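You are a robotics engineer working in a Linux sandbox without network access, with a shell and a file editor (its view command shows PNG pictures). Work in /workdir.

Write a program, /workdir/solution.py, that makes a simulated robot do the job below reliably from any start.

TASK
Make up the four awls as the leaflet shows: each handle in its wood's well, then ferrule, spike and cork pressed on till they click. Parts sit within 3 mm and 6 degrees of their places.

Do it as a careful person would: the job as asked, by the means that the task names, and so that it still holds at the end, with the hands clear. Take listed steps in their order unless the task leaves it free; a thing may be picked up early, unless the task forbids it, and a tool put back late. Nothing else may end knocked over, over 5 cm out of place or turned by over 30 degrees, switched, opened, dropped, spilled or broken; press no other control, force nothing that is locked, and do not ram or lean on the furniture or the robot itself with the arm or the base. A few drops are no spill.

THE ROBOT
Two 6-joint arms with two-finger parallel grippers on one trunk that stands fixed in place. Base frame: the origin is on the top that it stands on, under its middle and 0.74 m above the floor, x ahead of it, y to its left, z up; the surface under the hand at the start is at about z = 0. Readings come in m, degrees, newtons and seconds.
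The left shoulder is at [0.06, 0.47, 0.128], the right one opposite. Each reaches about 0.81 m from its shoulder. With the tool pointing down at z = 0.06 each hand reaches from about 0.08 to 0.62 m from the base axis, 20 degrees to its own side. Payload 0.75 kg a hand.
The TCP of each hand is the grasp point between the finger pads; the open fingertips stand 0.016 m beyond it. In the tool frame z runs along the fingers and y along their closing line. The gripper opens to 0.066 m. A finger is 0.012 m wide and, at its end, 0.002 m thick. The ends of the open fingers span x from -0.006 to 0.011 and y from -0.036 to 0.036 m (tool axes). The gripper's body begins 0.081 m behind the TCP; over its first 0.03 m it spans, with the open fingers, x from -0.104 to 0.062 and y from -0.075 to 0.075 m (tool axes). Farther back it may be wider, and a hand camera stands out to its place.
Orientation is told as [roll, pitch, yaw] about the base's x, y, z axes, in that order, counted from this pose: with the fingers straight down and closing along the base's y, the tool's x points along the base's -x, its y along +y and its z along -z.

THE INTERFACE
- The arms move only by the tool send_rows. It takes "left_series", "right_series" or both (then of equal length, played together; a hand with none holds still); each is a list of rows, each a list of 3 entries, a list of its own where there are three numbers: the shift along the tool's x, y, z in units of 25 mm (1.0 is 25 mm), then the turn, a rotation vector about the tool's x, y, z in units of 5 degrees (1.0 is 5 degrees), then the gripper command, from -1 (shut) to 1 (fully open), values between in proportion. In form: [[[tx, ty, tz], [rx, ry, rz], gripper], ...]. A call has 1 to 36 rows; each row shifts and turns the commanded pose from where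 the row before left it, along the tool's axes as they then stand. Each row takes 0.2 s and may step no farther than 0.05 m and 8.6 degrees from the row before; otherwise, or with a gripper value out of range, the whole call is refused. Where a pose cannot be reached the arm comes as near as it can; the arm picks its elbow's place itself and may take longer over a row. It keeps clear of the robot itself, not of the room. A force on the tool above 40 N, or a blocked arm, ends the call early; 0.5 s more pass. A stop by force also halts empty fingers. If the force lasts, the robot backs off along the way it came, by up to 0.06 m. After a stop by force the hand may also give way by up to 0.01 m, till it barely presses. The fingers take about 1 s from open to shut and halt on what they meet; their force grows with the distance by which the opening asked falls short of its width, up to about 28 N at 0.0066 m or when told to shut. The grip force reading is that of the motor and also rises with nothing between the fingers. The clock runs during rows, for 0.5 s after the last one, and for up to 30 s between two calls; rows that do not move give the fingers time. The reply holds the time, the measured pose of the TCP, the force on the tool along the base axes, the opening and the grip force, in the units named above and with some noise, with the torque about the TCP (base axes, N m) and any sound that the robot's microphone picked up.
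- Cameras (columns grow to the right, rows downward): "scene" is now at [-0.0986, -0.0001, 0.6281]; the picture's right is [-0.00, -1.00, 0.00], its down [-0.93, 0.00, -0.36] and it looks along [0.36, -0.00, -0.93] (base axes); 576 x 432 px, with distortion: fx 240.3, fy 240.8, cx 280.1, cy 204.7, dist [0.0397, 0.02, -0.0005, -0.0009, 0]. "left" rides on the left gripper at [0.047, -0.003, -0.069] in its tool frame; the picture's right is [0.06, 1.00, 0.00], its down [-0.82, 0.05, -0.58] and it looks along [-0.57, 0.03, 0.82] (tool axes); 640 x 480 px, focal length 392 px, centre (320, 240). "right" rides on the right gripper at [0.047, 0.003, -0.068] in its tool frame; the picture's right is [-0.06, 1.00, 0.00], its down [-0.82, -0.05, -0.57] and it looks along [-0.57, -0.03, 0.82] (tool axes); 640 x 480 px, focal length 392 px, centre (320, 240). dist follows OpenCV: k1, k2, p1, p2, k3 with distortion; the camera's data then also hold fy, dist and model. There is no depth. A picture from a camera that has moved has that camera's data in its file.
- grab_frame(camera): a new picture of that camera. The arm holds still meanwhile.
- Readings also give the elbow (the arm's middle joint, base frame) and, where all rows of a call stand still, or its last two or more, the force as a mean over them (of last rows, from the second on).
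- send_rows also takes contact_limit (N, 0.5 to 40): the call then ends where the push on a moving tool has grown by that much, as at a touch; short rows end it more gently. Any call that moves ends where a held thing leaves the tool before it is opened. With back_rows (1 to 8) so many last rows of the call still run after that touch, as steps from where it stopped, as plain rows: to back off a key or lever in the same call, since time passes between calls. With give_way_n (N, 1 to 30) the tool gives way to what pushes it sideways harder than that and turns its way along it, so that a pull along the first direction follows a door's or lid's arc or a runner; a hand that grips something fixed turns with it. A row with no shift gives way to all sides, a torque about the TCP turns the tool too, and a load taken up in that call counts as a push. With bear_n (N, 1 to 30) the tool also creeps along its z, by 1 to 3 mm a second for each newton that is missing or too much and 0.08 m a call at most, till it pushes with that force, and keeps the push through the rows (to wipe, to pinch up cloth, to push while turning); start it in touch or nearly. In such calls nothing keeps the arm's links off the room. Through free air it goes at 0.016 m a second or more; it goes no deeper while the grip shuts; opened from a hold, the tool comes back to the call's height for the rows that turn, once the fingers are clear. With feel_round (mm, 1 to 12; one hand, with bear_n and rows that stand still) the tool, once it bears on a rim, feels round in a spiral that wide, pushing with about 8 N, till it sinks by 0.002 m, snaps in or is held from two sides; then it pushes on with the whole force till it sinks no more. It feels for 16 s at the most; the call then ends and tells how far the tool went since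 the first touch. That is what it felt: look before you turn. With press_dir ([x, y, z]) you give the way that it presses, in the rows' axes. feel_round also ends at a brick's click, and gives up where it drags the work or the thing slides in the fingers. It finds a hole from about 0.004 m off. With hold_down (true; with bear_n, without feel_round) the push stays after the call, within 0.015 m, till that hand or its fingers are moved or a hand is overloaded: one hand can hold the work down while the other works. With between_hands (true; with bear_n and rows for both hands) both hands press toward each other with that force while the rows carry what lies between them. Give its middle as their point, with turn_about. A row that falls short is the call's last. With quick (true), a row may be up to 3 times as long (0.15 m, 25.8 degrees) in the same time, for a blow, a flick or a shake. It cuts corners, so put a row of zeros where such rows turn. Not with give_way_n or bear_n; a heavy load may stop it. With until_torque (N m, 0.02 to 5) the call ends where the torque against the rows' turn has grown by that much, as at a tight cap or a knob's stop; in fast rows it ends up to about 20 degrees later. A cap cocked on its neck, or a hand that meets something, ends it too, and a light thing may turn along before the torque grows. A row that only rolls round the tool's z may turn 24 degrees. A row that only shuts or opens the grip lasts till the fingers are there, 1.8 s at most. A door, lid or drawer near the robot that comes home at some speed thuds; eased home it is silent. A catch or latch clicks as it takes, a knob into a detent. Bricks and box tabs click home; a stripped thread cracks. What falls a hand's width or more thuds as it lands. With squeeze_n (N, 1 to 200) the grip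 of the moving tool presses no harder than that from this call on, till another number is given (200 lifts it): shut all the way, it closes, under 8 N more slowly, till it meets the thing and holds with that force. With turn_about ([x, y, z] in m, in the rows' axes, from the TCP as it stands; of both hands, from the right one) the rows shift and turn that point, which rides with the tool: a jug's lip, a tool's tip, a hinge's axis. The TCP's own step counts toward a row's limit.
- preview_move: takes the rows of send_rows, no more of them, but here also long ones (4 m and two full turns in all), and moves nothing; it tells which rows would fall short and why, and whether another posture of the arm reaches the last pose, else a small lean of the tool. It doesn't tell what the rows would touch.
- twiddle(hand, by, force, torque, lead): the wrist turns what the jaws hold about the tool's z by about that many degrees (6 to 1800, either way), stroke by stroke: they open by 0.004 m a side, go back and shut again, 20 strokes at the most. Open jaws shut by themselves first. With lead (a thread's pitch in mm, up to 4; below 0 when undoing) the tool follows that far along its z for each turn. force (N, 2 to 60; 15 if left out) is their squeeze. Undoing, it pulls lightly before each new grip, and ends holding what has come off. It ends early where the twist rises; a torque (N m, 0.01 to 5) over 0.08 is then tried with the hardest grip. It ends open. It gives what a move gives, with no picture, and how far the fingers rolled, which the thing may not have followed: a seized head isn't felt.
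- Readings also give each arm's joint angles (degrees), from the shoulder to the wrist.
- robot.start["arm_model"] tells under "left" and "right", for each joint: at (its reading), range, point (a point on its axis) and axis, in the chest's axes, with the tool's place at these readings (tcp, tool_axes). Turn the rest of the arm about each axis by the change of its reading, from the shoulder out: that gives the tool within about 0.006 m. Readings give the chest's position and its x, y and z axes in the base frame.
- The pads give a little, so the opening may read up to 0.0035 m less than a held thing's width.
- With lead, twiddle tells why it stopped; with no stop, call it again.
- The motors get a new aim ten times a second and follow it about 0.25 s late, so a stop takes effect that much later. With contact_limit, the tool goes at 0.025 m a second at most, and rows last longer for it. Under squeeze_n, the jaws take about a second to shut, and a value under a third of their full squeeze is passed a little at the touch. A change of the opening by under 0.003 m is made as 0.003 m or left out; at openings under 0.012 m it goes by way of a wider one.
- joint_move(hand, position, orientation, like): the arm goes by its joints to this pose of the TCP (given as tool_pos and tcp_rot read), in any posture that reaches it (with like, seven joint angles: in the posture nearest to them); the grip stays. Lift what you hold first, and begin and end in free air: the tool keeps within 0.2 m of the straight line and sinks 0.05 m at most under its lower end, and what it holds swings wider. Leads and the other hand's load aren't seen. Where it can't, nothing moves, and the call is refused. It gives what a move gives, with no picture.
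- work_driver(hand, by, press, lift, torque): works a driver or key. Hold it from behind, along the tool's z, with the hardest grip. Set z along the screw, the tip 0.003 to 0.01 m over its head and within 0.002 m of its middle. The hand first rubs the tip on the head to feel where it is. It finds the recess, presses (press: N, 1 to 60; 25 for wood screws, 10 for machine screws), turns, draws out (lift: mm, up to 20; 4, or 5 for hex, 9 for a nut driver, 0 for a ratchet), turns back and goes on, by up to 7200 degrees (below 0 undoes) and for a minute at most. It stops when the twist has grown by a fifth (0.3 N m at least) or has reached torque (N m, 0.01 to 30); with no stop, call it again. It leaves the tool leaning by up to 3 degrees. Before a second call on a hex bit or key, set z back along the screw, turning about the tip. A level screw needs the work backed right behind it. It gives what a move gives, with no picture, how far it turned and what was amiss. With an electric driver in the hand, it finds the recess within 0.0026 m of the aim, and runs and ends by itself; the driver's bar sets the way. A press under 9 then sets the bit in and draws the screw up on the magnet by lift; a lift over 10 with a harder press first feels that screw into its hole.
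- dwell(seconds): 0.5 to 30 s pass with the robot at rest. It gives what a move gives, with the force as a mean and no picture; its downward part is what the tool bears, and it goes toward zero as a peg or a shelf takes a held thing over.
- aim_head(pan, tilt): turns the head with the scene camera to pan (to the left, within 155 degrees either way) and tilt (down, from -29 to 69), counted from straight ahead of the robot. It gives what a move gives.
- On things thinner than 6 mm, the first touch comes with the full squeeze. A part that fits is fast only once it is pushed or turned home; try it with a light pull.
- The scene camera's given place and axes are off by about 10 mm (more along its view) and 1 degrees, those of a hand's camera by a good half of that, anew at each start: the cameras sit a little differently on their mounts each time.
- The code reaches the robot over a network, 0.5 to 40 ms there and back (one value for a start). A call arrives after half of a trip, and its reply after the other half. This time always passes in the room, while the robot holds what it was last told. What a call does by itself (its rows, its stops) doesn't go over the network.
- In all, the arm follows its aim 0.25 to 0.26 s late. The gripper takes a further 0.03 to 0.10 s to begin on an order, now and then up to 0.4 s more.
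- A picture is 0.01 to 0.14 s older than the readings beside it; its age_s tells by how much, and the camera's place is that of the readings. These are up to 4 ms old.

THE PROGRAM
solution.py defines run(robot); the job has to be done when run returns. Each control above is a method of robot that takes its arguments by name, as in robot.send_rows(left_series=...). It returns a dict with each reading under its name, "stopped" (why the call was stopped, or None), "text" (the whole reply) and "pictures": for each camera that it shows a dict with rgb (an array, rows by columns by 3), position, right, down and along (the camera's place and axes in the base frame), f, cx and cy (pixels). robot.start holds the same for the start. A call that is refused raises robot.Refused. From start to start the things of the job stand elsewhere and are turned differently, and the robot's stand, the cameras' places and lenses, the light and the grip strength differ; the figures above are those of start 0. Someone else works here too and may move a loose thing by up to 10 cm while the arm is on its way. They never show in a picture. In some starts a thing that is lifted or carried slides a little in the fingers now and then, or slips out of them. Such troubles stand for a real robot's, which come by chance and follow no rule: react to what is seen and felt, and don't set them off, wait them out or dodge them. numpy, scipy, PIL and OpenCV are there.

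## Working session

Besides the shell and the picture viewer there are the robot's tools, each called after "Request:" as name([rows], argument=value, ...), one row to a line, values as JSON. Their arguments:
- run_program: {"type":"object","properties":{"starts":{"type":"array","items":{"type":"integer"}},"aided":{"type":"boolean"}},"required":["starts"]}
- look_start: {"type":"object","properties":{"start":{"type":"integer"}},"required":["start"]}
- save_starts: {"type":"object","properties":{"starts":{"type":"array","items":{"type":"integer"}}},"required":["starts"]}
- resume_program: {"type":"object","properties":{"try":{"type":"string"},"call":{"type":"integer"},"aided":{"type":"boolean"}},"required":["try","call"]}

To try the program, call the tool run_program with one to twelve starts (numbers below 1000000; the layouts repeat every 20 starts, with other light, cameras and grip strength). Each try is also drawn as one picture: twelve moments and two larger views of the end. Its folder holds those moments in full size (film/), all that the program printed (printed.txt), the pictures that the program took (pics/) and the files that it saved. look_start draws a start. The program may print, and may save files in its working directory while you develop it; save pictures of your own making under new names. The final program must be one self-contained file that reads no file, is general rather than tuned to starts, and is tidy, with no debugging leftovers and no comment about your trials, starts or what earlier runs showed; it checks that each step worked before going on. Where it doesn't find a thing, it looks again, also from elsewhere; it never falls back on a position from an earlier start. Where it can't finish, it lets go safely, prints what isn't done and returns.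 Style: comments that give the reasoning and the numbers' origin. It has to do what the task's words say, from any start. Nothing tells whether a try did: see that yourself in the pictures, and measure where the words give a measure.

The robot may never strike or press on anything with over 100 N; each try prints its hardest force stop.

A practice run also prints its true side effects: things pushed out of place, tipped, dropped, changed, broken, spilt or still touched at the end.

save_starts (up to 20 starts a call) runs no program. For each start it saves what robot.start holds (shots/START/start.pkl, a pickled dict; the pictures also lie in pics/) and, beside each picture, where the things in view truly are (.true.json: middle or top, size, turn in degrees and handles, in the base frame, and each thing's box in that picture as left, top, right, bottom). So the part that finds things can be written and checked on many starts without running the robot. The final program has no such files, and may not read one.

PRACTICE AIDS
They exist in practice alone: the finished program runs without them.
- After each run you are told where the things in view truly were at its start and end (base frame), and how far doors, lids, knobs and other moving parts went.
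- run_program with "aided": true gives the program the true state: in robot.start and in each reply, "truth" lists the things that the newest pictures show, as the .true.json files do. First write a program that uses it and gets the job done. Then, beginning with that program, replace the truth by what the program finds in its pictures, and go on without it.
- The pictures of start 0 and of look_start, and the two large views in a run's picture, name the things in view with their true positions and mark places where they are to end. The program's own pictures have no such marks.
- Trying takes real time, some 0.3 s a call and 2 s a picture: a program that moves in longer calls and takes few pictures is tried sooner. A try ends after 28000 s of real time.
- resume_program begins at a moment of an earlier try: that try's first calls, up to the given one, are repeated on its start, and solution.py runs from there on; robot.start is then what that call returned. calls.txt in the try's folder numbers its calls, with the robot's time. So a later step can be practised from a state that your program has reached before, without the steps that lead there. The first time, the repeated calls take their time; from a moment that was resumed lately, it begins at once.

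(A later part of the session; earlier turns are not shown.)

```bash
cd /workdir && cat src/a_geom.py src/b_chain.py src/c_vision.py
```

```text
from collections import namedtuple
from contextlib import contextmanager, suppress
from itertools import permutations, product

import cv2
import numpy as np
from scipy.ndimage import gaussian_filter1d
from scipy.optimize import linear_sum_assignment
from scipy.spatial import ConvexHull
from scipy.spatial.distance import cdist
from scipy.spatial.transform import Rotation

MM = 1e-3
DEG = np.pi / 180
UP = np.array([0.0, 0.0, 1.0])
Y, Z = 1, 2


class Setback(Exception):
    """A step did not go as meant; the caller looks again and tries anew."""


# ---------------------------------------------------------------- poses (4 x 4 matrices, or stacks of them)

def length(v):
    return np.linalg.norm(v, axis=-1)


def unit(v):
    return v / (length(v)[..., None] + 1e-12)


def turn(rotvec):
    return Rotation.from_rotvec(rotvec).as_matrix()


def about(axis, angle):
    """Turns about the y or z axis."""
    R = np.zeros(np.shape(angle) + (3, 3))
    i, j = (axis + 1) % 3, (axis + 2) % 3
    R[..., axis, axis] = 1
    R[..., i, i] = R[..., j, j] = np.cos(angle)
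    R[..., j, i], R[..., i, j] = np.sin(angle), -np.sin(angle)
    return R


def pose(p=(0, 0, 0), R=np.eye(3)):
    T = np.zeros(np.broadcast_shapes(np.shape(p)[:-1], R.shape[:-2]) + (4, 4))
    T[..., :3, :3], T[..., :3, 3], T[..., 3, 3] = R, p, 1
    return T


def inverse(T):
    back = np.swapaxes(T[..., :3, :3], -1, -2)
    return pose(-(back @ T[..., :3, 3:])[..., 0], back)


def apply(T, points):
    moved = np.asarray(points, float) @ np.swapaxes(T[..., :3, :3], -1, -2)
    return moved + (T[..., None, :3, 3] if T.ndim > 2 and np.ndim(points) > 1 else T[..., :3, 3])


def shifted(T, d):
    return pose(T[..., :3, 3] + d, T[..., :3, :3])


def nudged(T, twist):
    """T shifted by twist[:3] and turned about its own origin by twist[3:]."""
    return pose(T[:3, 3] + twist[:3], turn(twist[3:]) @ T[:3, :3])


def twist_to(A, B):
    """The twist with nudged(A, twist) == B."""
    return np.r_[B[:3, 3] - A[:3, 3], Rotation.from_matrix(B[:3, :3] @ A[:3, :3].T).as_rotvec()]


def angle_between(a, b):
    return np.arctan2(length(np.cross(a, b)), np.sum(a * b, -1))


def rotation_onto(a, b):
    """The least turn that takes the direction a to b."""
    return turn(unit(np.cross(a, b)) * angle_between(a, b))


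def nearest_rotation(M):
    u, _, vt = np.linalg.svd(M)
    return u @ vt


def heading(azimuth):
    return about(Z, azimuth)[..., 0]


def azimuth_of(v):
    return np.arctan2(v[..., 1], v[..., 0])


def attitude(azimuth, lean):
    """Tool axes with a level closing line. The camera looks toward the azimuth; a positive lean
    swings the fingers that way too, so that the camera hangs under the hand."""
    return about(Z, azimuth) @ about(Y, np.pi - np.asarray(lean))


# ---------------------------------------------------------------- kinematics

class Chain:
    """One arm, with the lengths of the robot's own model. Its angles are: the bearing of the arm,
    the upper arm's tilt from upright, the elbow's bend, and the wrist's roll, pitch and roll."""

    def __init__(self, model, chest):
        shoulder, elbow, wrist, tcp = np.array([*np.array(model["point"])[[1, 3, 5]], model["tcp"]]) + chest
        self.shoulder = shoulder
        self.upper, self.fore, self.hand = length(elbow - shoulder), length(wrist - elbow), length(tcp - wrist)

    def frames(self, q):
        """The frames that follow each joint, and the places of the elbow and the wrist."""
        frames = [about(Z, q[..., 0])]
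        for k, axis in enumerate((Y, Y, Z, Y, Z), 1):
            frames.append(frames[-1] @ about(axis, q[..., k]))
        elbow = self.shoulder + self.upper * frames[1][..., 2]
        return frames, elbow, elbow + self.fore * frames[2][..., 2]

    def forward(self, q):
        frames, _, wrist = self.frames(q)
        return pose(wrist + self.hand * frames[5][..., 2], frames[5])

    def jacobian(self, q, point):
        """The shift of a point that rides with the tool, and the tool's turn, per joint angle."""
        frames, elbow, wrist = self.frames(q)
        axes = np.array([frame[:, axis] for frame, axis in zip(frames, (Z, Y, Y, Z, Y, Z))])
        places = np.array([self.shoulder, self.shoulder, elbow, wrist, wrist, wrist])
        return np.vstack([np.cross(axes, point - places).T, axes.T])

    def solve(self, T):
        """The angles for a tool pose, elbow up and wrist pitched down. Out of reach, the elbow is straight."""
        to_wrist = T[..., :3, 3] - self.hand * T[..., :3, 2] - self.shoulder
        bend = np.arccos(np.clip((length(to_wrist) ** 2 - self.upper ** 2 - self.fore ** 2) / (2 * self.upper * self.fore), -1, 1))
        tilt = angle_between(to_wrist, UP) - np.arctan2(self.fore * np.sin(bend), self.upper + self.fore * np.cos(bend))
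        bearing = azimuth_of(to_wrist)
        R = np.swapaxes(about(Z, bearing) @ about(Y, tilt + bend), -1, -2) @ T[..., :3, :3]
        return np.stack([bearing, tilt, bend, azimuth_of(R[..., 2]), np.arccos(np.clip(R[..., 2, 2], -1, 1)),
                         np.arctan2(R[..., 2, 1], -R[..., 2, 0])], -1)


# ---------------------------------------------------------------- shapes

def segment(a, b, count, lo=0.05, hi=0.95):
    """Points along a line, and its direction at each."""
    a, b = np.array(a, float), np.array(b, float)
    return a + np.linspace(lo, hi, count)[:, None] * (b - a), np.tile(unit(b - a), (count, 1))


def circle(centre, radius, count):
    a = (np.arange(count) + 0.5) * 2 * np.pi / count
    return centre + radius * np.c_[np.cos(a), np.sin(a), 0 * a], np.c_[-np.sin(a), np.cos(a), 0 * a]


class Convex:
    """A convex solid that can hide things and be run into."""

    def __init__(self, corners):
        self.corners = np.asarray(corners, float)
        self.planes = np.unique(ConvexHull(corners).equations.round(7), axis=0)

    def distance(self, points):
        """Exact before a face, too small off an edge, and so on the safe side."""
        return (self.planes[:, :3] @ points.reshape(-1, 3).T + self.planes[:, 3:]).max(0).reshape(points.shape[:-1])

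    def hides(self, eye, points):
        start = self.planes[:, :3] @ eye + self.planes[:, 3]
        rate = (points - eye) @ self.planes[:, :3].T
        t = -start / np.where(np.abs(rate) < 1e-12, 1e-12, rate)
        enter = np.where(rate < 0, t, 0).max(1)
        return np.maximum(enter, 0) < np.minimum(np.where(rate >= 0, t, 1).min(1), 0.995)


class Turned:
    """A part that is round about its z. The profile lists (radius, z) in mm from the middle of
    the foot outward, up and back in; a third entry marks a sharp edge that shows as a line."""

    def __init__(self, profile, trust):
        self.profile, self.trust = np.array([p[:2] for p in profile]) * MM, trust
        self.sharp = [i for i, p in enumerate(profile) if len(p) > 2]
        self.radius, self.height = self.profile.max(0)
        step = np.roll(self.profile, -1, 0) - self.profile
        self.normals = unit(np.c_[step[:, 1], -step[:, 0]])
        # Edge points lie closer on a thin part's ends, and wider apart along a long flank, so that both have a say.
        self.spacing = np.clip(self.radius / 8, 0.4 * MM, 1.3 * MM)
        at, normal = [], []
        for i, side in enumerate(length(step)):
            if self.normals[i, 0] > 0.05:
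                count = max(1, round(side / max(self.spacing, self.height / self.radius * 0.08 * MM)))
                at += [self.profile[i] + step[i] * (k + 0.5) / count for k in range(count)]
                normal += [self.normals[i]] * count
        self.flank, self.flank_normals = np.array(at), np.array(normal)
        rings = np.array([circle([0, 0, z], r, 14)[0] for r, z in self.profile])
        self.pieces = [np.vstack(rings[i:i + 2]) for i in np.flatnonzero(self.normals[:, 0] > 0.05)]
        # The section as a picture, 0.1 mm a cell, for testing lines of sight.
        self.section = np.zeros((int(self.height * 1e4) + 4, int(self.radius * 1e4) + 4), np.uint8)
        cv2.fillPoly(self.section, [np.round(self.profile * 1e4 + [0, 1]).astype(np.int32)], 1)
        self.section = cv2.erode(self.section, np.ones((3, 3), np.uint8))

    def lowest(self, T):
        """The height of its lowest point at this pose."""
        return T[2, 3] + (self.profile @ [-length(T[:2, 2]), T[2, 2]]).min()

    def outline(self, eye):
        """Edge points as seen from the eye: places, normals of their planes of sight (outward),
        and the colour step expected across them (none: anything may lie behind)."""
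        reach, bearing = np.hypot(eye[0], eye[1]), np.arctan2(eye[1], eye[0])
        (r, z), (nr, nz) = self.flank.T, self.flank_normals.T
        cos = (r - nz * (eye[2] - z) / nr) / reach
        points, normals, plain = [], [], []
        for side in (1, -1):
            a = bearing + side * np.arccos(np.clip(cos, -1, 1))
            points.append(np.c_[r * np.cos(a), r * np.sin(a), z][np.abs(cos) < 1])
            normals.append(np.c_[nr * np.cos(a), nr * np.sin(a), nz][np.abs(cos) < 1])
            plain += [True] * len(points[-1])
        for i, (r, z) in enumerate(self.profile):
            if r < 0.5 * MM:
                continue
            ring, along = circle([0, 0, z], r, max(12, int(2 * np.pi * r / self.spacing)))
            faces = [np.c_[ring[:, :2] / r * n[0], np.full(len(ring), n[1])] for n in self.normals[[i - 1, i]]]
            seen = [((eye - ring) * n).sum(1) > 0 for n in faces]
            keep = seen[0] | seen[1] if i in self.sharp else seen[0] ^ seen[1]
            normal = unit(np.cross(ring - eye, along))
            normal *= np.sign((normal * (faces[0] + faces[1])).sum(1))[:, None]
            points.append(ring[keep])
            normals.append(normal[keep])
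            plain += [i not in self.sharp] * keep.sum()
        points, normals = np.vstack(points), np.vstack(normals)
        # A rounded edge does not show against the same part behind it.
        keep = ~self.hides(eye, eye + (points + 0.15 * MM * normals - eye) * np.where(plain, 1.5, 1)[:, None])
        return points[keep], normals[keep], np.zeros((keep.sum(), 3))

    def hides(self, eye, points):
        ray = points - eye
        flat = (ray[:, :2] ** 2).sum(1) + 1e-12
        nearest = -(ray[:, :2] @ eye[:2]) / flat
        half = np.sqrt(np.maximum(self.radius ** 2 - eye[:2] @ eye[:2] + nearest ** 2 * flat, 0) / flat)
        ends = np.sort((np.array([0, self.height]) - eye[2]) / (ray[:, 2:] + 1e-12), axis=1)
        lo = np.maximum(np.maximum(nearest - half, ends[:, 0]), 0)
        hi = np.minimum(np.minimum(nearest + half, ends[:, 1]), 0.996)
        near = np.flatnonzero(hi > lo)
        t = lo[near, None] + (hi - lo)[near, None] * np.linspace(0, 1, 40)
        x = eye + t[..., None] * ray[near, None]
        row = np.clip(np.round(x[..., 2] * 1e4 + 1).astype(int), 0, self.section.shape[0] - 1)
        col = np.clip(np.round(np.hypot(x[..., 0], x[..., 1]) * 1e4).astype(int), 0, self.section.shape[1] - 1)
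        hidden = np.zeros(len(points), bool)
        hidden[near] = self.section[row, col].any(1)
        return hidden


class Compound:
    """A shape made of convex solids."""

    def __init__(self, solids):
        self.solids, self.pieces = solids, [solid.corners for solid in solids]

    def hides(self, eye, points):
        return np.any([solid.hides(eye, points) for solid in self.solids], axis=0)


class Edged(Compound):
    """A shape with fixed edges. Each runs so that, seen from outside, the colour step given with
    it (red, green, blue) is met on crossing it from left to right."""

    trust = 50

    def __init__(self, edges, solids):
        super().__init__(solids)
        self.points, self.along = (np.vstack([e[0][k] for e in edges]) for k in (0, 1))
        self.steps = np.vstack([np.tile(unit(np.array(e[1], float)), (len(e[0][0]), 1)) for e in edges])

    def outline(self, eye):
        return self.points, unit(np.cross(self.points - eye, self.along)), self.steps


def box_corners(lo, hi):
    return np.array([[x, y, z] for x in (lo[0], hi[0]) for y in (lo[1], hi[1]) for z in (lo[2], hi[2])])


def rectangle(lo, hi, z, spacing):
    corners = [(lo[0], lo[1], z), (hi[0], lo[1], z), (hi[0], hi[1], z), (lo[0], hi[1], z)]
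    return [segment(a, b, max(3, int(np.linalg.norm(np.subtract(a, b)) / spacing)), 0.08, 0.92)
            for a, b in zip(corners, corners[1:] + corners[:1])]


# The rack, measured in pictures. Its origin is on its top, in the middle of the row of wells; x
# points away from the labels.
RACK_HEIGHT = 0.0322
RACK_LO, RACK_HI = np.array([-0.046, -0.1446]), np.array([0.0295, 0.1446])
WELLS = np.array([[0, y, 0] for y in (0.096, 0.032, -0.032, -0.096)])
LABEL_AT, LABEL_HALF = np.array([-0.034, 0]), np.array([0.00653, 0.02903])


def rack_shape():
    edges = [(side, (-1, -0.3, 0)) for side in rectangle(RACK_LO, RACK_HI, 0, 0.005)[:3]]
    for well in WELLS:
        middle = well[:2] + LABEL_AT
        edges += [(side, (0, -0.3, -1)) for side in rectangle(middle - LABEL_HALF, middle + LABEL_HALF, 0.0002, 0.003)]
        edges.append((circle(well, 0.01875, 32), (1, 1, 0.5)))
    return Edged(edges, [Convex(box_corners([*RACK_LO, -RACK_HEIGHT], [*RACK_HI, -0.0005]))])


def finger_shape(opening):
    """Both fingers in the tool's frame. The corners (mm, y from the pad) were triangulated in the
    hand cameras' pictures: the fingers meet at their tips and spread behind them."""
    near, far, outer = (9.0, 0.04, 16.1), (-0.9, -0.11, 15.8), (9.0, 1.57, 16.1)
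    far_back, outer_back = (-18.1, 4.74, -31.0), (15.8, 16.5, -18.0)
    tip = [near, far, outer, (-0.9, 1.6, 15.8), (-25, 6.7, -50), (-25, 28, -50), (22.2, 6.7, -50), (22.2, 30.5, -50)]
    root = box_corners((-27, 8, -81), (24, 45, -42))
    edges, solids = [], []
    for side in (1, -1):
        def place(p):
            return ((np.array(p) + [-1.0, 0, 0.4]) * MM + [0, opening / 2, 0]) * [1, side, 1]
        for a, b, count, lo, hi in ((near, far, 10, 0.1, 0.9), (far, far_back, 30, 0.03, 1), (outer_back, outer, 30, 0, 0.97)):
            points, along = segment(place(a), place(b), count, lo, hi)
            edges.append(((points, along * side), (1, 1, 1)))
        solids += [Convex(place(tip)), Convex(place(root))]
    return Edged(edges, solids)


RACK = rack_shape()
LABELS = Compound([Convex(box_corners([*LABEL_AT - LABEL_HALF, 0], [*LABEL_AT + LABEL_HALF, 0.001]) + well) for well in WELLS])

# The loose block that the spikes stand in, and the leaflet's folded card, measured like the rack.
# The block's origin is under its middle; the leaflet's is in the middle of its front foot.
BLOCK_HALF, BLOCK_HEIGHT = np.array([0.025, 0.08]), 0.028
BLOCK_HOLES = np.array([[0, y, 0.006] for y in (0.06, 0.02, -0.02, -0.06)])
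BLOCK = Edged([(side, (-1, -0.3, 0)) for side in rectangle(-BLOCK_HALF, BLOCK_HALF, BLOCK_HEIGHT - 0.0012, 0.003)],
              [Convex(box_corners([*-BLOCK_HALF, 0], [*BLOCK_HALF, BLOCK_HEIGHT - 0.0016]))])
LEAFLET = Edged([(segment(a, b, count), (-1, 0, 0)) for a, b, count in (((0.02, 0.2, 0.062), (0, 0.2, 0.007), 20),
                                                                        ((0, 0.2, 0.007), (0, -0.2, 0.007), 50),
                                                                        ((0, -0.2, 0.007), (0.02, -0.2, 0.062), 20))],
                [Convex([(x, y, z) for x, z in ((-0.006, 0), (0.0965, 0.28), (0.2, 0)) for y in (-0.22, 0.22)])])
# The window behind the leaflet, and the neighbours' leaflets to either side. The origin is under the
# leaflet's front foot, in line with the rack.
WALLS = Compound([Convex(box_corners(*ends)) for ends in (((0.21, -1, -0.1), (0.6, 1, 1)), ((-0.1, 0.7, 0), (0.3, 1, 0.3)),
                                                          ((-0.1, -1, 0), (0.3, -0.7, 0.3)))])

# The parts' profiles were fitted to their outlines in close pictures. Gloss shifts the edges of metal, so those count less.
HANDLE = Turned([(0, 0), (12.5, 0), (15.7, 1.6), (16.9, 6), (17, 20), (17, 29), (16.4, 34), (12.8, 44), (10, 53),
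                 (10.2, 57), (11.4, 62), (11.1, 64), (10.6, 66, "sharp"), (6.25, 66), (6.25, 79), (5.5, 80), (3.5, 80),
                 (2.65, 79, "sharp"), (2.65, 56), (0, 56)], 30)
FERRULE = Turned([(7.1, 0), (8.05, 0), (8.42, 0.3), (8.42, 13.7), (8.05, 14), (7.1, 14), (6.7, 13.5), (6.6, 0.5)], 15)
SPIKE = Turned([(0, 0), (2, 0), (2.46, 0.5), (2.46, 66), (1.9, 78), (0.4, 92), (0, 92)], 10)
CORK = Turned([(0, 15), (2.7, 15), (2.7, 1.2), (3.8, 0, "sharp"), (8.1, 0, "sharp"), (8.7, 1.2), (7.5, 22.8), (6.9, 24, "sharp"),
               (0, 24)], 15)


# ---------------------------------------------------------------- pictures and fitting

class Body:
    """A shape at a pose. With a parent, the pose is in the parent's frame and rides along."""

    def __init__(self, shape, T, parent=None):
        self.shape, self.T, self.parent = shape, T, parent
        self.covariance = None  # of its twist, after the last fit

    @property
    def world(self):
        return self.T if self.parent is None else self.parent.world @ self.T

    @world.setter
    def world(self, T):
        self.T = T if self.parent is None else inverse(self.parent.world) @ T

    def rides_on(self, other):
        return self is other or (self.parent is not None and self.parent.rides_on(other))

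    def hides(self, eye, points):
        back = inverse(self.world)
        return self.shape.hides(apply(back, eye), apply(back, points))


def camera_pose(shot):
    return pose(shot["position"], nearest_rotation(np.transpose([shot["right"], shot["down"], shot["along"]])))


class Picture:
    """A picture, freed of lens distortion, and the body that is its camera."""

    def __init__(self, shot, camera):
        self.camera, self.f = camera, shot["f"]
        self.centre = np.array([shot["cx"], shot["cy"]]) - 0.5  # pixel middles have whole numbers
        rgb = np.ascontiguousarray(shot["rgb"])
        if "dist" in shot:
            lens, plain = (np.array([[self.f, 0, self.centre[0]], [0, fy, self.centre[1]], [0, 0, 1]])
                           for fy in (shot["fy"], self.f))
            rgb = cv2.undistort(rgb, lens, np.asarray(shot["dist"], float), None, plain)
        self.rgb = rgb.astype(np.float32)
        self.size = np.array(rgb.shape[1::-1])

    @property
    def eye(self):
        return self.camera.world[:3, 3]

    def project(self, points):
        """Pixels and depths of points in the world."""
        x = apply(inverse(self.camera.world), points)
        return x[..., :2] / np.maximum(x[..., 2:], 1e-3) * self.f + self.centre, x[..., 2]

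    def rays(self, pixels):
        xy = (np.asarray(pixels, float) - self.centre) / self.f
        return np.concatenate([xy, np.ones_like(xy[..., :1])], -1) @ self.camera.world[:3, :3].T

    def on_level(self, pixels, z):
        rays = self.rays(pixels)
        return self.eye + rays * (z - self.eye[2]) / rays[..., 2:]

    def inside(self, pixels, border=4):
        return ((pixels > border) & (pixels < self.size - 1 - border)).all(-1)

    def sample(self, pixels, image=None):
        pixels = pixels.astype(np.float32)
        return cv2.remap(self.rgb if image is None else image, pixels[..., 0], pixels[..., 1],
                         cv2.INTER_LINEAR, borderMode=cv2.BORDER_REPLICATE)

    def silhouette(self, shape, T, corner, size):
        """A mask of the shape at this pose, in a window of the picture."""
        mask = np.zeros(size[::-1], np.uint8)
        for piece in shape.pieces:
            pixels = np.round((self.project(apply(T, piece))[0] - corner) * 16).astype(np.int32)
            cv2.fillConvexPoly(mask, cv2.convexHull(pixels), 1, shift=4)
        return mask

    def outline(self, body, blockers):
        """The body's edge points in view: world places, pixels, normals in the picture, the pixels
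        that each moves along its normal for a shift in the world, and the colour steps."""
        T = body.world
        points, normals, steps = body.shape.outline(apply(inverse(T), self.eye))
        points, normals = apply(T, points), normals @ T[:3, :3].T
        pixels, depth = self.project(points)
        keep = self.inside(pixels) & (depth > 0.02)
        for other in blockers:
            if other is not body and keep.any():
                # An edge within 2 pixels of something nearer is as good as hidden.
                aside = normals[keep] * (2 * depth[keep, None] / self.f)
                keep[keep] = ~(other.hides(self.eye, points[keep] + aside) | other.hides(self.eye, points[keep] - aside))
        flat = (normals @ self.camera.world[:3, :3])[:, :2]
        gain = normals * (self.f / (np.maximum(depth, 1e-3) * (np.linalg.norm(flat, axis=1) + 1e-9)))[:, None]
        return points[keep], pixels[keep], unit(flat)[keep], gain[keep], steps[keep]

    def edges(self, pixels, normals, steps, reach):
        """How far along each normal the edge lies, and its contrast against the local brightness."""
        s = np.arange(-2 * round(reach) - 5, 2 * round(reach) + 6) / 2
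        line = pixels[:, None] + s[:, None] * normals[:, None]
        along = np.c_[-normals[:, 1], normals[:, 0]][:, None]
        cut = sum(self.sample(line + k * along) for k in (-1, 0, 1)) / 3
        slope = 2 * gaussian_filter1d(cut, 1.4, axis=1, order=1)
        known = steps.any(1)[:, None]
        rise = np.where(known, np.einsum("nkc,nc->nk", slope, steps), np.linalg.norm(slope, axis=2))
        contrast = rise / (gaussian_filter1d(cut.mean(2), 4, axis=1) + 20)
        peak = (rise[:, 4:-4] >= rise[:, 3:-5]) & (rise[:, 4:-4] > rise[:, 5:-3])
        # Beyond a clear contrast, nearness counts for more than strength.
        merit = np.where(peak, np.tanh(contrast[:, 4:-4] / 0.12), 0) * np.exp(-0.5 * (s[4:-4] / (0.8 * reach)) ** 2)
        k, i = merit.argmax(1) + 4, np.arange(len(pixels))
        a, b, c = rise[i, k - 1], rise[i, k], rise[i, k + 1]
        offset = s[k] + 0.5 * np.clip(0.5 * (a - c) / np.minimum(a - 2 * b + c, -1e-6), -1, 1)
        return offset, np.where(merit.max(1) > 0, contrast[i, k], 0)

    def gradients(self, blur):
        smooth = np.log(cv2.GaussianBlur(self.rgb, (0, 0), blur) + 20)
        return np.stack([cv2.Sobel(smooth, cv2.CV_32F, *d) / 8 for d in ((1, 0), (0, 1))], 2) * blur

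    def search(self, body, blockers, reach, variants=(None,), blur=1.5):
        """Slides the body's outline over the picture, for each of some poses of it. Returns the
        best score (0 to 1) and the world pose that goes with it."""
        field, kept, best = self.gradients(blur), body.T, (-1.0, body.world)
        stride = max(1, int(blur))
        grid = np.arange(-(int(reach) // stride), int(reach) // stride + 1) * stride
        shifts = np.stack(np.meshgrid(grid, grid), -1).reshape(-1, 2)
        for variant in variants:
            if variant is not None:
                body.world = variant
            points, pixels, normals, _, steps = self.outline(body, blockers)
            if len(points) >= 12:
                pick = np.linspace(0, len(points) - 1, min(len(points), 120)).astype(int)
                at = np.clip(np.round(pixels[pick]).astype(int) + shifts[:, None], 0, self.size - 1)
                slope = field[at[..., 1], at[..., 0]]
                nx, ny = normals[pick].T[:, :, None].astype(np.float32)
                across = slope[..., 0, :] * nx + slope[..., 1, :] * ny
                if steps.any():
                    rise = (across * steps[pick].astype(np.float32)).sum(2)
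                else:
                    lengthwise = slope[..., 1, :] * nx - slope[..., 0, :] * ny
                    rise = np.linalg.norm(across, axis=2) - np.linalg.norm(lengthwise, axis=2)
                score = np.tanh(rise / 0.08).mean(1) * (1 - 0.15 * (shifts ** 2).sum(1) / (reach ** 2 + 1))
                if score.max() > best[0]:
                    middle, depth = self.project(points.mean(0))
                    moved = (self.rays(middle + shifts[score.argmax()]) - self.rays(middle)) * depth
                    best = score.max(), shifted(body.world, moved)
            body.T = kept
        return best


def carry(offset):
    """Turns a twist about one point into the same motion about a point that lies offset from it."""
    A = np.eye(6)
    A[:3, 3:] = np.cross(np.eye(3), offset).T
    return A


def spread(shift, tilt, axes=np.eye(3), pivot=np.zeros(3)):
    """Inverse covariance of a body's twist, from standard deviations (mm, degrees) along these axes
    that hold for a pivot, given as an offset from the body's origin."""
    info = np.zeros((6, 6))
    info[:3, :3] = axes @ np.diag(1 / (np.broadcast_to(shift, 3) * MM) ** 2) @ axes.T
    info[3:, 3:] = axes @ np.diag(1 / (np.broadcast_to(tilt, 3) * DEG) ** 2) @ axes.T
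    return carry(pivot).T @ info @ carry(pivot)


# Of an outline's points in view: the share that lie on an edge, their number, and how exactly they lie there (0 to 1).
Quality = namedtuple("Quality", "share count closeness")


def fit(views, free, blockers, reaches=(6, 4, 3, 2, 2)):
    """Moves bodies until their outlines lie on the edges in the pictures.

    views: (picture, body) pairs. free: (body, expected world pose, inverse covariance) for each
    body that may move, hands included. Returns the quality of each view, and the covariance of all the twists."""
    bodies = [body for body, _, _ in free]
    expected = [T if body.parent is None else inverse(body.parent.world) @ T for body, T, _ in free]
    size = 6 * len(free)
    swell = np.zeros(len(views))  # blur and gloss make an outline look a little fat or thin
    for reach in reaches:
        prior = np.diag(np.r_[np.zeros(size), np.full(len(views), 1 / 0.3 ** 2)])
        pull = np.r_[np.zeros(size), -swell]
        for k, (body, _, info) in enumerate(free):
            prior[6 * k:6 * k + 6, 6 * k:6 * k + 6] = info
            goal = expected[k] if body.parent is None else body.parent.world @ expected[k]
            pull[6 * k:6 * k + 6] = twist_to(body.world, goal)
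        rows, misses, weights, quality = [np.zeros((0, len(pull)))], [[]], [[]], []
        for v, (picture, body) in enumerate(views):
            points, pixels, normals, gain, steps = picture.outline(body, blockers)
            if len(points) < 6:
                quality.append(Quality(0.0, 0, 0.0))
                continue
            miss, contrast = picture.edges(pixels + swell[v] * normals, normals, steps, reach)
            J = np.zeros((len(points), len(pull)))
            J[:, size + v] = 1
            for k, mover in enumerate(bodies):
                sign = int(body.rides_on(mover)) - int(picture.camera.rides_on(mover))
                if sign:
                    J[:, 6 * k:6 * k + 6] = sign * np.c_[gain, np.cross(points - mover.world[:3, 3], gain)]
            found = (contrast > 0.025) & (np.abs(miss) < 1.0)
            quality.append(Quality(found.mean(), len(found), (found * np.exp(-(miss / 0.7) ** 2)).mean()))
            rows.append(J)
            misses.append(miss)
            # Neighbouring points err alike, so a view counts as a limited number of 0.35 pixel each.
            weights.append(np.clip((contrast - 0.015) / 0.05, 0, 1) * min(1, body.shape.trust / len(points)) / 0.35 ** 2)
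        J, miss, weight = np.vstack(rows), np.concatenate(misses), np.concatenate(weights)
        step = np.zeros(len(pull))
        for width in reach * np.array([1.0, 0.6, 0.4, 0.25, 0.25]):
            w = weight / (1 + ((miss - J @ step) / width) ** 2) ** 2
            normal = prior + J.T @ (J * w[:, None])
            step = np.linalg.solve(normal, prior @ pull + J.T @ (w * miss))
        moved = [nudged(body.world, step[6 * k:6 * k + 6]) for k, body in enumerate(bodies)]
        moved = [T if body.parent is None else inverse(body.parent.world) @ T for body, T in zip(bodies, moved)]
        for body, T in zip(bodies, moved):
            body.T = T
        swell += step[size:]
    return quality, np.linalg.inv(normal)[:size, :size]
```

```bash
cd /workdir && cat src/g_bench.py
```

```text
# ---------------------------------------------------------------- what is on the table

def grid(*axes):
    return np.stack(np.meshgrid(*axes, indexing="ij"), -1).reshape(-1, len(axes))


class Bench:
    """What is known of the table, and the looking that keeps it up to date."""

    def __init__(self, robot):
        self.robot, self.calibration, self.parts = robot, Calibration(), []
        self.arms = [Arm(robot, side, self.calibration) for side in ("left", "right")]
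        self.rack = self.calibration.rack
        self.leaflet, self.labels = Body(LEAFLET, np.eye(4), self.rack), Body(LABELS, np.eye(4), self.rack)
        self.room = Room(self.arms, [], self.parts)
        self.woods = []  # as the wells' labels name them
        self.last_place = {}  # for each kind, where one was last missed
        self.missed = set()  # the kinds of which one has gone missing, and may have fallen
        # The block and what stands in it, for as long as its place is not known.
        self.block = Part(HOLDER, np.eye(4))
        self.stock = [self.block] + [Part(SPIKES, pose(hole), self.block) for hole in BLOCK_HOLES]

    def of_kind(self, kind):
        return [part for part in self.parts if part.kind is kind]

    def loose(self):
        """The parts that stand or lie on the table."""
        return [part for part in self.parts if part.parent is None and part is not self.block]

    def wanting(self, kind):
        """The awls whose next part is of this kind."""
        return [handle for handle in self.of_kind(HANDLES)
                if handle.seated and sum(part.clicked for part in self.riders(handle)) == STEPS.index(kind) - 1]

    def vacancies(self, kind):
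        """A part for each empty place in the rack, the awls and the block that one of this kind can sit in."""
        known = self.of_kind(kind)
        if kind is HANDLES:
            return [Part(kind, self.socket(wood), self.rack, wood) for wood in self.woods if all(part.wood != wood for part in known)]
        places = [Part(kind, pose(UP * kind.home), handle) for handle in self.wanting(kind)]
        if kind is SPIKES:
            places += [Part(kind, pose(hole), block) for block in self.of_kind(HOLDER) for hole in BLOCK_HOLES]
        return [place for place in places if all(length(place.middle - part.middle) > 0.015 for part in known)]

    def riders(self, body):
        """The parts that are this body or ride on it."""
        return [part for part in self.parts if part.rides_on(body)]

    def company(self, base):
        """The awl that a part is put on, with all that is on it: the fingers have to come close to those."""
        return self.riders(base) if getattr(base, "kind", None) is HANDLES else []

    def blockers(self, arm):
        return [arm.hand] + self.room.fixtures + self.parts

    def socket(self, wood):
        """The pose, on the rack, of a handle that stands in this wood's well."""
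        return pose(WELLS[self.woods.index(wood)] - UP * HANDLES.entry)

    def forget(self, part):
        self.last_place[part.kind] = part.middle
        note('forget', part.kind.name, part.middle / MM)  #D
        if part is self.block:
            self.stock = self.riders(part)
        self.missed.add(part.kind)
        for rider in self.riders(part):
            self.parts.remove(rider)

    # ---- getting to know the robot and the rack

    def draw_back(self):
        """Straight back toward the shoulders is safe whatever stands ahead."""
        for arm in self.arms:
            arm.slide(arm.chain.shoulder + 0.24 * heading(arm.q[0]) + 0.15 * UP - arm.hand.T[:3, 3], step=0.03)
            arm.get_in_step()

    def prepare(self):
        """Finds the rack and the leaflet, calibrates the arms and reads the labels."""
        for arm in self.arms:
            self.room.park(arm)
        for pan, tilt in ((0, 60), (0, 68), (15, 55), (-15, 55), (0, 45)):
            self.robot.aim_head(pan=pan, tilt=tilt)
            shot = self.robot.grab_frame(camera="scene")["pictures"]["scene"]
            found = find_rack(Picture(shot, Body(None, camera_pose(shot))))
            if found:
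                break
        else:
            raise Setback("the rack and the leaflet were not found")
        self.calibration.place_rack(found[0])
        self.leaflet.T = found[1]
        self.room.fixtures = [self.rack, self.leaflet, Body(WALLS, pose(found[1][:3, 3] * [1, 0, 1]), self.rack)]
        likeness = sum(self.calibrate(arm) for arm in self.arms)
        orders = sorted((likeness[range(4), order].sum(), order) for order in permutations(range(4)))
        if orders[-1][0] - orders[-2][0] < 0.5:
            raise Setback("the labels could not be read")
        self.woods = [list(WOODS)[k] for k in orders[-1][1]]
        self.calibration.fix_rack()
        note('woods', self.woods, 'rack', self.calibration.x[24:] * [1e3, 1e3, 1e3, 57.3], 'leaflet', self.leaflet.T[:3, 3] / MM)  #D

    def calibrate(self, arm):
        """Finds the fingers in the hand's camera, then views the rack from postures as unlike each other
        as can be. Returns what the labels look like in those views."""
        for azimuth, lean in ((0, 0), (-30, -20), (-60, 0), (20, -20)):
            self.room.travel(arm, pose(arm.chain.shoulder + [0.2, 0, 0.14], attitude(arm.outward * azimuth * DEG, lean * DEG)))
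            if arm.find_fingers(arm.picture()):
                break
        else:
            raise Setback("the fingers were not found in the hand's picture")
        azimuth, lean, distance, along = grid(np.arange(-110, 31, 14), np.arange(-30, 41, 10), (0.22, 0.26, 0.3, 0.34), (0, 0.05, 0.1)).T
        R = attitude(arm.outward * azimuth * DEG, lean * DEG)
        sight = R @ unit(arm.camera.T[:3, 2] - 0.25 * arm.camera.T[:3, 1])  # passes clear of the fingertips
        target = apply(self.rack.T, np.outer(arm.outward * along, [0, 1, 0]) - [0.01, 0, 0])
        T = pose(target - sight * distance[:, None] - R @ arm.camera.T[:3, 3], R)
        q = arm.solve(T)
        usable = (arm.spare(q).min(1) > 3 * DEG) & (T[:, 2, 3] > 0.16) & (sight[:, 2] < -0.5)
        usable[usable] = self.room.clearance(arm, q[usable], arm.WIDEST, landing=True) > 0.05
        novelty, likeness, seen = np.minimum(1, 1.2 - np.abs(lean) / 60), np.zeros((4, 4)), 0
        for _ in range(14):
            k = np.where(usable, novelty - 3 * distance - along, -np.inf).argmax()
            novelty = np.minimum(novelty if seen else 1, length(q - q[k]))
            usable[k] = False
            self.room.travel(arm, T[k])
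            picture = arm.picture()
            before = arm.hand.T  #D
            if self.calibration.update(arm, picture, [arm.hand]):
                likeness += read_labels(picture, self.rack, [arm.hand])
                seen += 1
            note('cal', arm.side, seen, azimuth[k], lean[k], distance[k], twist_to(before, arm.hand.T) * TW)  #D
            if seen == 7:
                break
        if seen < 3:
            raise Setback("the rack was not found in the hand's pictures")
        return likeness

    # ---- looking

    def look(self, arm):
        """A picture from where the hand is. The first in a posture that shows the rack corrects the hand's pose."""
        picture = arm.picture()
        if not arm.corrected:
            before = arm.hand.T  #D
            self.calibration.update(arm, picture, self.blockers(arm))
            note('look', arm.side, arm.corrected, twist_to(before, arm.hand.T) * TW)  #D
        return picture

    def refit(self, body, picture, arm, expected, doubt, slack=0.0, reaches=(6, 4, 3, 2, 2), least=25):
        """Fits a body together with the parts that ride on it, if need be after sliding it by up to slack. A poor fit
        leaves it where it was. Returns the share of the outline that was found, or None if too little is in view."""
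        kept, blockers = body.T, self.blockers(arm)
        views = [(picture, part) for part in [body] + [part for part in self.parts if part.parent is body]]

        def attempt():
            qualities, covariance = fit(views, [(body, expected, doubt)], blockers, reaches)
            count, found, close = np.sum([q.count * np.array([1, q.share, q.closeness]) for q in qualities], axis=0)
            return Quality(found / max(count, 1), count, close / max(count, 1)), body.T, covariance

        quality, T, covariance = attempt()
        if slack and quality.share < 0.9 and quality.count > 2 * least:
            body.T = kept
            lead = max((part for _, part in views), key=lambda part: len(picture.outline(part, blockers)[0]))
            found = picture.search(lead, blockers, slack * picture.f / length(lead.middle - picture.eye), blur=2)[1]
            body.world = shifted(body.world, (found - lead.world)[:3, 3])
            again = attempt()
            note('  slid', body.kind.name, quality.share, again[0].share)  #D
            if again[0].closeness > quality.closeness + 0.05:
                quality, T, covariance = again
        good = quality.count >= least and quality.share > 0.5
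        body.T, body.covariance = (T, covariance) if good else (kept, np.linalg.inv(doubt))
        return quality.share if quality.count >= least else None

    def notice(self, arm, picture, keen):
        """Brings the loose things up to date with a picture."""
        self.refit(self.leaflet, picture, arm, self.leaflet.world, spread([3, 4, 0.01], [0.01, 0.01, 0.5]), 0, (12, 6, 3, 2), 40)
        # A block that is out of place is left to be found anew.
        shown = [block for block in self.of_kind(HOLDER) if (self.see_block(arm, picture, block) or 1) > 0.82]
        # A part that has gone missing is sought in any pose, until all of its kind sit in something again.
        astray = [kind for kind in self.missed if keen and kind is not HOLDER and sum(bool(part.parent) for part in self.of_kind(kind)) < 4]
        for kind in astray:
            self.see_vacancies(arm, picture, kind)
        known = [arm.hand] + self.room.fixtures + [part for part in self.parts if part.parent or part in shown]
        props = props_among(known) if astray else []
        backdrop = Backdrop(picture, known + [self.labels], self.room.robot_balls(arm), props)
        for part in [part for part in self.parts if part not in known]:
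            seen, stands_out, _ = backdrop.within(part)
            if seen > 0.5 and stands_out < 0.25 and backdrop.in_range(part.middle, picture.eye):
                self.forget(part)
        options = [(HOLDER, False, 0)]
        for kind in (HANDLES, CORKS, FERRULES):
            options += [(kind, False, 0)] + keen * [(kind, True, 0 if kind in astray else 0.25)]
        for part in backdrop.discover(options + (SPIKES in astray) * [(SPIKES, True, 0)], known):
            self.enter(part)
            if part.kind is HOLDER:
                self.see_block(arm, picture, self.block)

    def see_vacancies(self, arm, picture, kind):
        """A part that has slipped from the fingers may have dropped into the place that it came from, or was going to."""
        for part in self.vacancies(kind):
            if len(self.of_kind(kind)) < 4 and length(part.middle - picture.eye) < 0.3:
                share = self.refit(part, picture, arm, part.world, spread([1, 1, 2], 1), 4 * MM, least=40) or 0
                note('vacancy', kind.name, part.middle / MM, share)  #D
                if share > 0.8:
                    part.seated = part.parent is not self.block
                    self.parts.append(part)

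    def enter(self, new):
        """Adds a thing that was seen, or takes it for a known one. A nearer view counts for more."""
        if new.kind is HOLDER:  # it looks the same either way round
            self.block.T = new.T @ pose(R=about(Z, np.pi * (self.block.T[:3, 0] @ new.T[:3, 0] < 0)))
            self.parts += self.stock
            self.stock = []
            for part in self.loose():  # a corner of it can pass for a cork
                if BLOCK.solids[0].distance(apply(inverse(new.T), part.middle)) < 4 * MM:
                    self.parts.remove(part)
            note('block', new.middle / MM, azimuth_of(self.block.T[:3, 0]) / DEG, np.r_[new.dbg[0], new.dbg[1], new.dbg[3]])  #D
            return
        for old in self.loose():
            apart = length(old.middle - new.middle)
            same = old.kind is new.kind and old.wood == new.wood and (old.kind.long or apart < 0.014)
            if same or (apart < 0.014 and new.range > old.range):
                if same and (new.range < old.range + 0.08 or apart > 0.014):
                    old.T, old.range = new.T, new.range
                return
            if apart < 0.014:
                self.forget(old)
        self.parts.append(new)
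        note('new', new.kind.name, new.wood, new.middle / MM, new.slope / DEG, np.r_[new.dbg[0], new.dbg[1], new.dbg[3]])  #D

    def see_block(self, arm, picture, block):
        """The block stands on the table, so any height that the fit gives it is the hand's error in this posture."""
        block.settle(picture.eye, [])
        scale = picture.f * MM / length(block.middle - picture.eye)  # pixels per mm
        return self.refit(block, picture, arm, block.T, spread([3, 3, 1], [0.2, 0.2, 2]), 0.04, (max(6, 4 * scale), 6, 4, 3, 2, 2), 20)

    def see_awl(self, arm, picture, handle):
        """A handle stands upright on its flat foot, with about a millimetre of play in its well. Its pose also takes up
        the hand's error, which is larger where the rack has not been seen. The pictures from one posture add up."""
        if handle in arm.sighted:
            doubt = np.linalg.inv(handle.covariance + np.linalg.inv(spread([0.3, 0.3, 0.15], 0.06)))
        else:
            handle.T = self.socket(handle.wood)
            for part in self.riders(handle):
                if part.clicked:
                    part.T = pose(UP * part.kind.home)
            doubt = spread([0.8, 0.8, 0.3], 0.2) if arm.corrected else spread([1.5, 1.5, 1], 0.35)
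        arm.sighted.add(handle)
        share = self.refit(handle, picture, arm, handle.world, doubt, 4 * MM, (5, 4, 3, 2, 2), 12)
        if share is None:
            return None
        if share < 0.75:
            share = self.see_wedged(arm, picture, handle, share)
        known, handle.wedged = handle.wedged, share < 0.3 or angle_between(handle.world[:3, 2], UP) > 3 * DEG
        if handle.wedged and not known:
            raise Setback("an awl did not stand upright")
        return share

    def see_wedged(self, arm, picture, handle, upright_share):
        """Pushed aside at its top, an awl can stick at 5 to 8 degrees between the walls of its well. Tries whether that fits far better."""
        kept, socket, pivot = (handle.T, handle.covariance), self.rack.T @ self.socket(handle.wood), 14 * MM * UP
        guesses = [socket @ pose(pivot + 1.3 * MM * UP, turn(tilt * heading(azimuth))) @ pose(-pivot)
                   for tilt, azimuth in np.radians(grid((4, 7), np.arange(0, 360, 24)))]
        reach = 2.5 * MM * picture.f / length(handle.middle - picture.eye)
        handle.world = picture.search(handle, self.blockers(arm), reach, guesses, blur=2)[1]
        share = self.refit(handle, picture, arm, shifted(socket, 1.3 * MM * UP), spread(1, 5, pivot=pivot), least=40) or 0
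        note('wedged?', upright_share, share, handle.T[:3, 3] / MM, handle.T[:2, 2] / DEG)  #D
        if share > max(0.6, upright_share + 0.12):
            return share
        handle.T, handle.covariance = kept
        return upright_share

    def see_base(self, arm, picture, base):
        return self.see_block(arm, picture, base) if base.kind is HOLDER else self.see_awl(arm, picture, base)

    def see(self, arm, part, far):
        """Looks at a part that the hand is coming for, and from afar also at what is around it."""
        picture = self.look(arm)
        if far and part.parent is None:
            part.T = picture.search(part, self.blockers(arm), 6 * MM * picture.f / length(part.middle - picture.eye))[1]
        if far:
            self.notice(arm, picture, keen=True)
        if part not in self.parts:
            raise Setback(f"the {part.kind.name} was gone")
        if part.parent is None:
            share, part.range = part.fit_on_table(picture, self.blockers(arm)).share, 0.2
        elif part.kind is HANDLES:
            share = self.see_awl(arm, picture, part)
        else:
            base = self.see_base(arm, picture, part.parent)
            share = self.refit(part, picture, arm, part.world, spread([0.4, 0.4, 0.3], 0.7), 4 * MM)
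            note('base', base, 'part', share, (part.T[:3, 3]) / MM, part.T[:2, 2] / DEG)  #D
            if not far and share is not None:  # it was there a moment ago
                share = max(share, base or 0)
        note('see', part.kind.name, share)  #D
        part.doubts = part.doubts + 1 if share is not None and share < 0.5 else 0
        # A part that sits in something hardly gets away, so it takes more views to give it up.
        if part.doubts > (2 if part.parent else 0):
            self.forget(part)
        if part.doubts:
            raise Setback(f"the {part.kind.name} was not seen")

    def see_held(self, arm, picture):
        """Fits the part between the fingers. It can only shift between the pads and turn about their closing line.
        Each fit starts from the hold, lest errors add up; a part that has left it is sought further down and turned."""
        part, axes = arm.held, arm.hand.T[:3, :3]
        pad, part.T = apply(arm.hand.T, PAD), part.hold
        held = part.world
        doubt = spread([0.7, 0.4, 0.9], [0.6, 0.7, 0.6], axes, pad - held[:3, 3])
        share = self.refit(part, picture, arm, held, doubt, 2.5 * MM, (7 if part.kind is SPIKES else 4, 4, 3, 2, 2))
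        if share is not None and (share < 0.7 or length(part.world[:3, 3] - held[:3, 3]) > 2.5 * MM):
            first, part.T = part.T, part.hold
            # A spike tilted toward the camera looks just like one that has slid along itself, so there the tilt is taken on trust.
            swing, down = (0.8 * DEG, -held[:3, 2]) if part.kind is SPIKES else (4 * DEG, -UP)
            guesses = [pose(pad + down * sunk * MM, turn(axes[:, 1] * swing * k)) @ pose(-pad) @ held for sunk in range(-3, 13, 3) for k in range(-4, 5)]
            part.world = picture.search(part, self.blockers(arm), 12, guesses, blur=2)[1]
            slides = np.array([np.r_[5 * MM * down, 0, 0, 0], swing * np.r_[np.cross(axes[:, 1], held[:3, 3] - pad), axes[:, 1]]])
            again = self.refit(part, picture, arm, held, np.linalg.inv(np.linalg.inv(doubt) + slides.T @ slides)) or 0
            note('held searched', share, again)  #D
            if again > (share - 0.05 if share >= 0.7 else share + 0.1):
                part.hold, share = part.T, again
            else:
                part.T = first
        note('held', share, twist_to(held, part.world) * TW)  #D
        return share

    def search(self, enough, near=None, most=45):
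        """Takes one view after another, each showing most of what has been seen least, until enough()."""
        if enough():
            return True
        cells = np.pad(grid(np.arange(-0.06, 0.63, 0.015), np.arange(-0.48, 0.54, 0.015)), ((0, 0), (0, 1)), constant_values=0.008)
        weights = np.exp(-(length(cells - self.rack.T[:3, 3]) / 0.45) ** 2)
        if near is not None:
            weights = 0.05 * weights + np.exp(-(length((cells - near)[:, :2]) / 0.12) ** 2)
        views = [view for arm in self.arms for view in self.views(arm, cells)]
        shows = np.array([seen for _, _, seen in views], float)
        for count in range(most):
            effort = np.array([np.abs(arm.solve(T) - arm.q).max() for arm, T, _ in views])
            k = (shows @ weights / (2.5 + effort)).argmax()
            arm, T, seen = views[k]
            weights[seen] *= 0.04
            shows[k] = 0
            arm.set_opening(arm.WIDEST, wait=False)
            self.room.travel(arm, T)
            self.notice(arm, self.look(arm), keen=near is not None or count >= 10)
            if enough():
                return True
        return False

    def views(self, arm, cells):
        """Poses from which a hand can look down on the table, and the cells that each shows."""
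        radius, bearing, swing, lean = grid((0.2, 0.3, 0.4, 0.5), np.arange(-72, 5, 15), np.arange(-120, 121, 40), (-25, 0)).T
        bearing = arm.outward * bearing * DEG
        T = pose(arm.chain.shoulder * [1, 1, 0] + radius[:, None] * heading(bearing) + 0.22 * UP, attitude(bearing + swing * DEG, lean * DEG))
        T = T[arm.spare(arm.solve(T)).min(1) > 0]
        T = T[self.room.clearance(arm, arm.solve(T), arm.WIDEST, landing=True) > 0.04]
        fingers, bases = finger_shape(0.05), self.room.robot_balls(arm, False)
        for hand in T:
            camera = hand @ arm.camera.T
            local = apply(inverse(camera), cells)
            seen = (np.abs(local[:, :2]) < local[:, 2:] * [0.72, 0.52]).all(1) & Backdrop.in_range(cells, camera[:3, 3])
            seen &= (length(cells[:, None] - bases[:, :3]) > bases[:, 3]).all(1)
            # Against a wall of its own colour a cork does not show: the table has to be what lies behind it.
            behind = camera[:3, 3] + (cells + 0.015 * UP - camera[:3, 3]) * camera[2, 3] / (camera[2, 3] - 0.023)
            for body, places in product([Body(fingers, hand)] + self.room.solids, (cells, behind)):
                seen[seen] = ~body.hides(camera[:3, 3], places[seen])
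            yield arm, hand, seen
```

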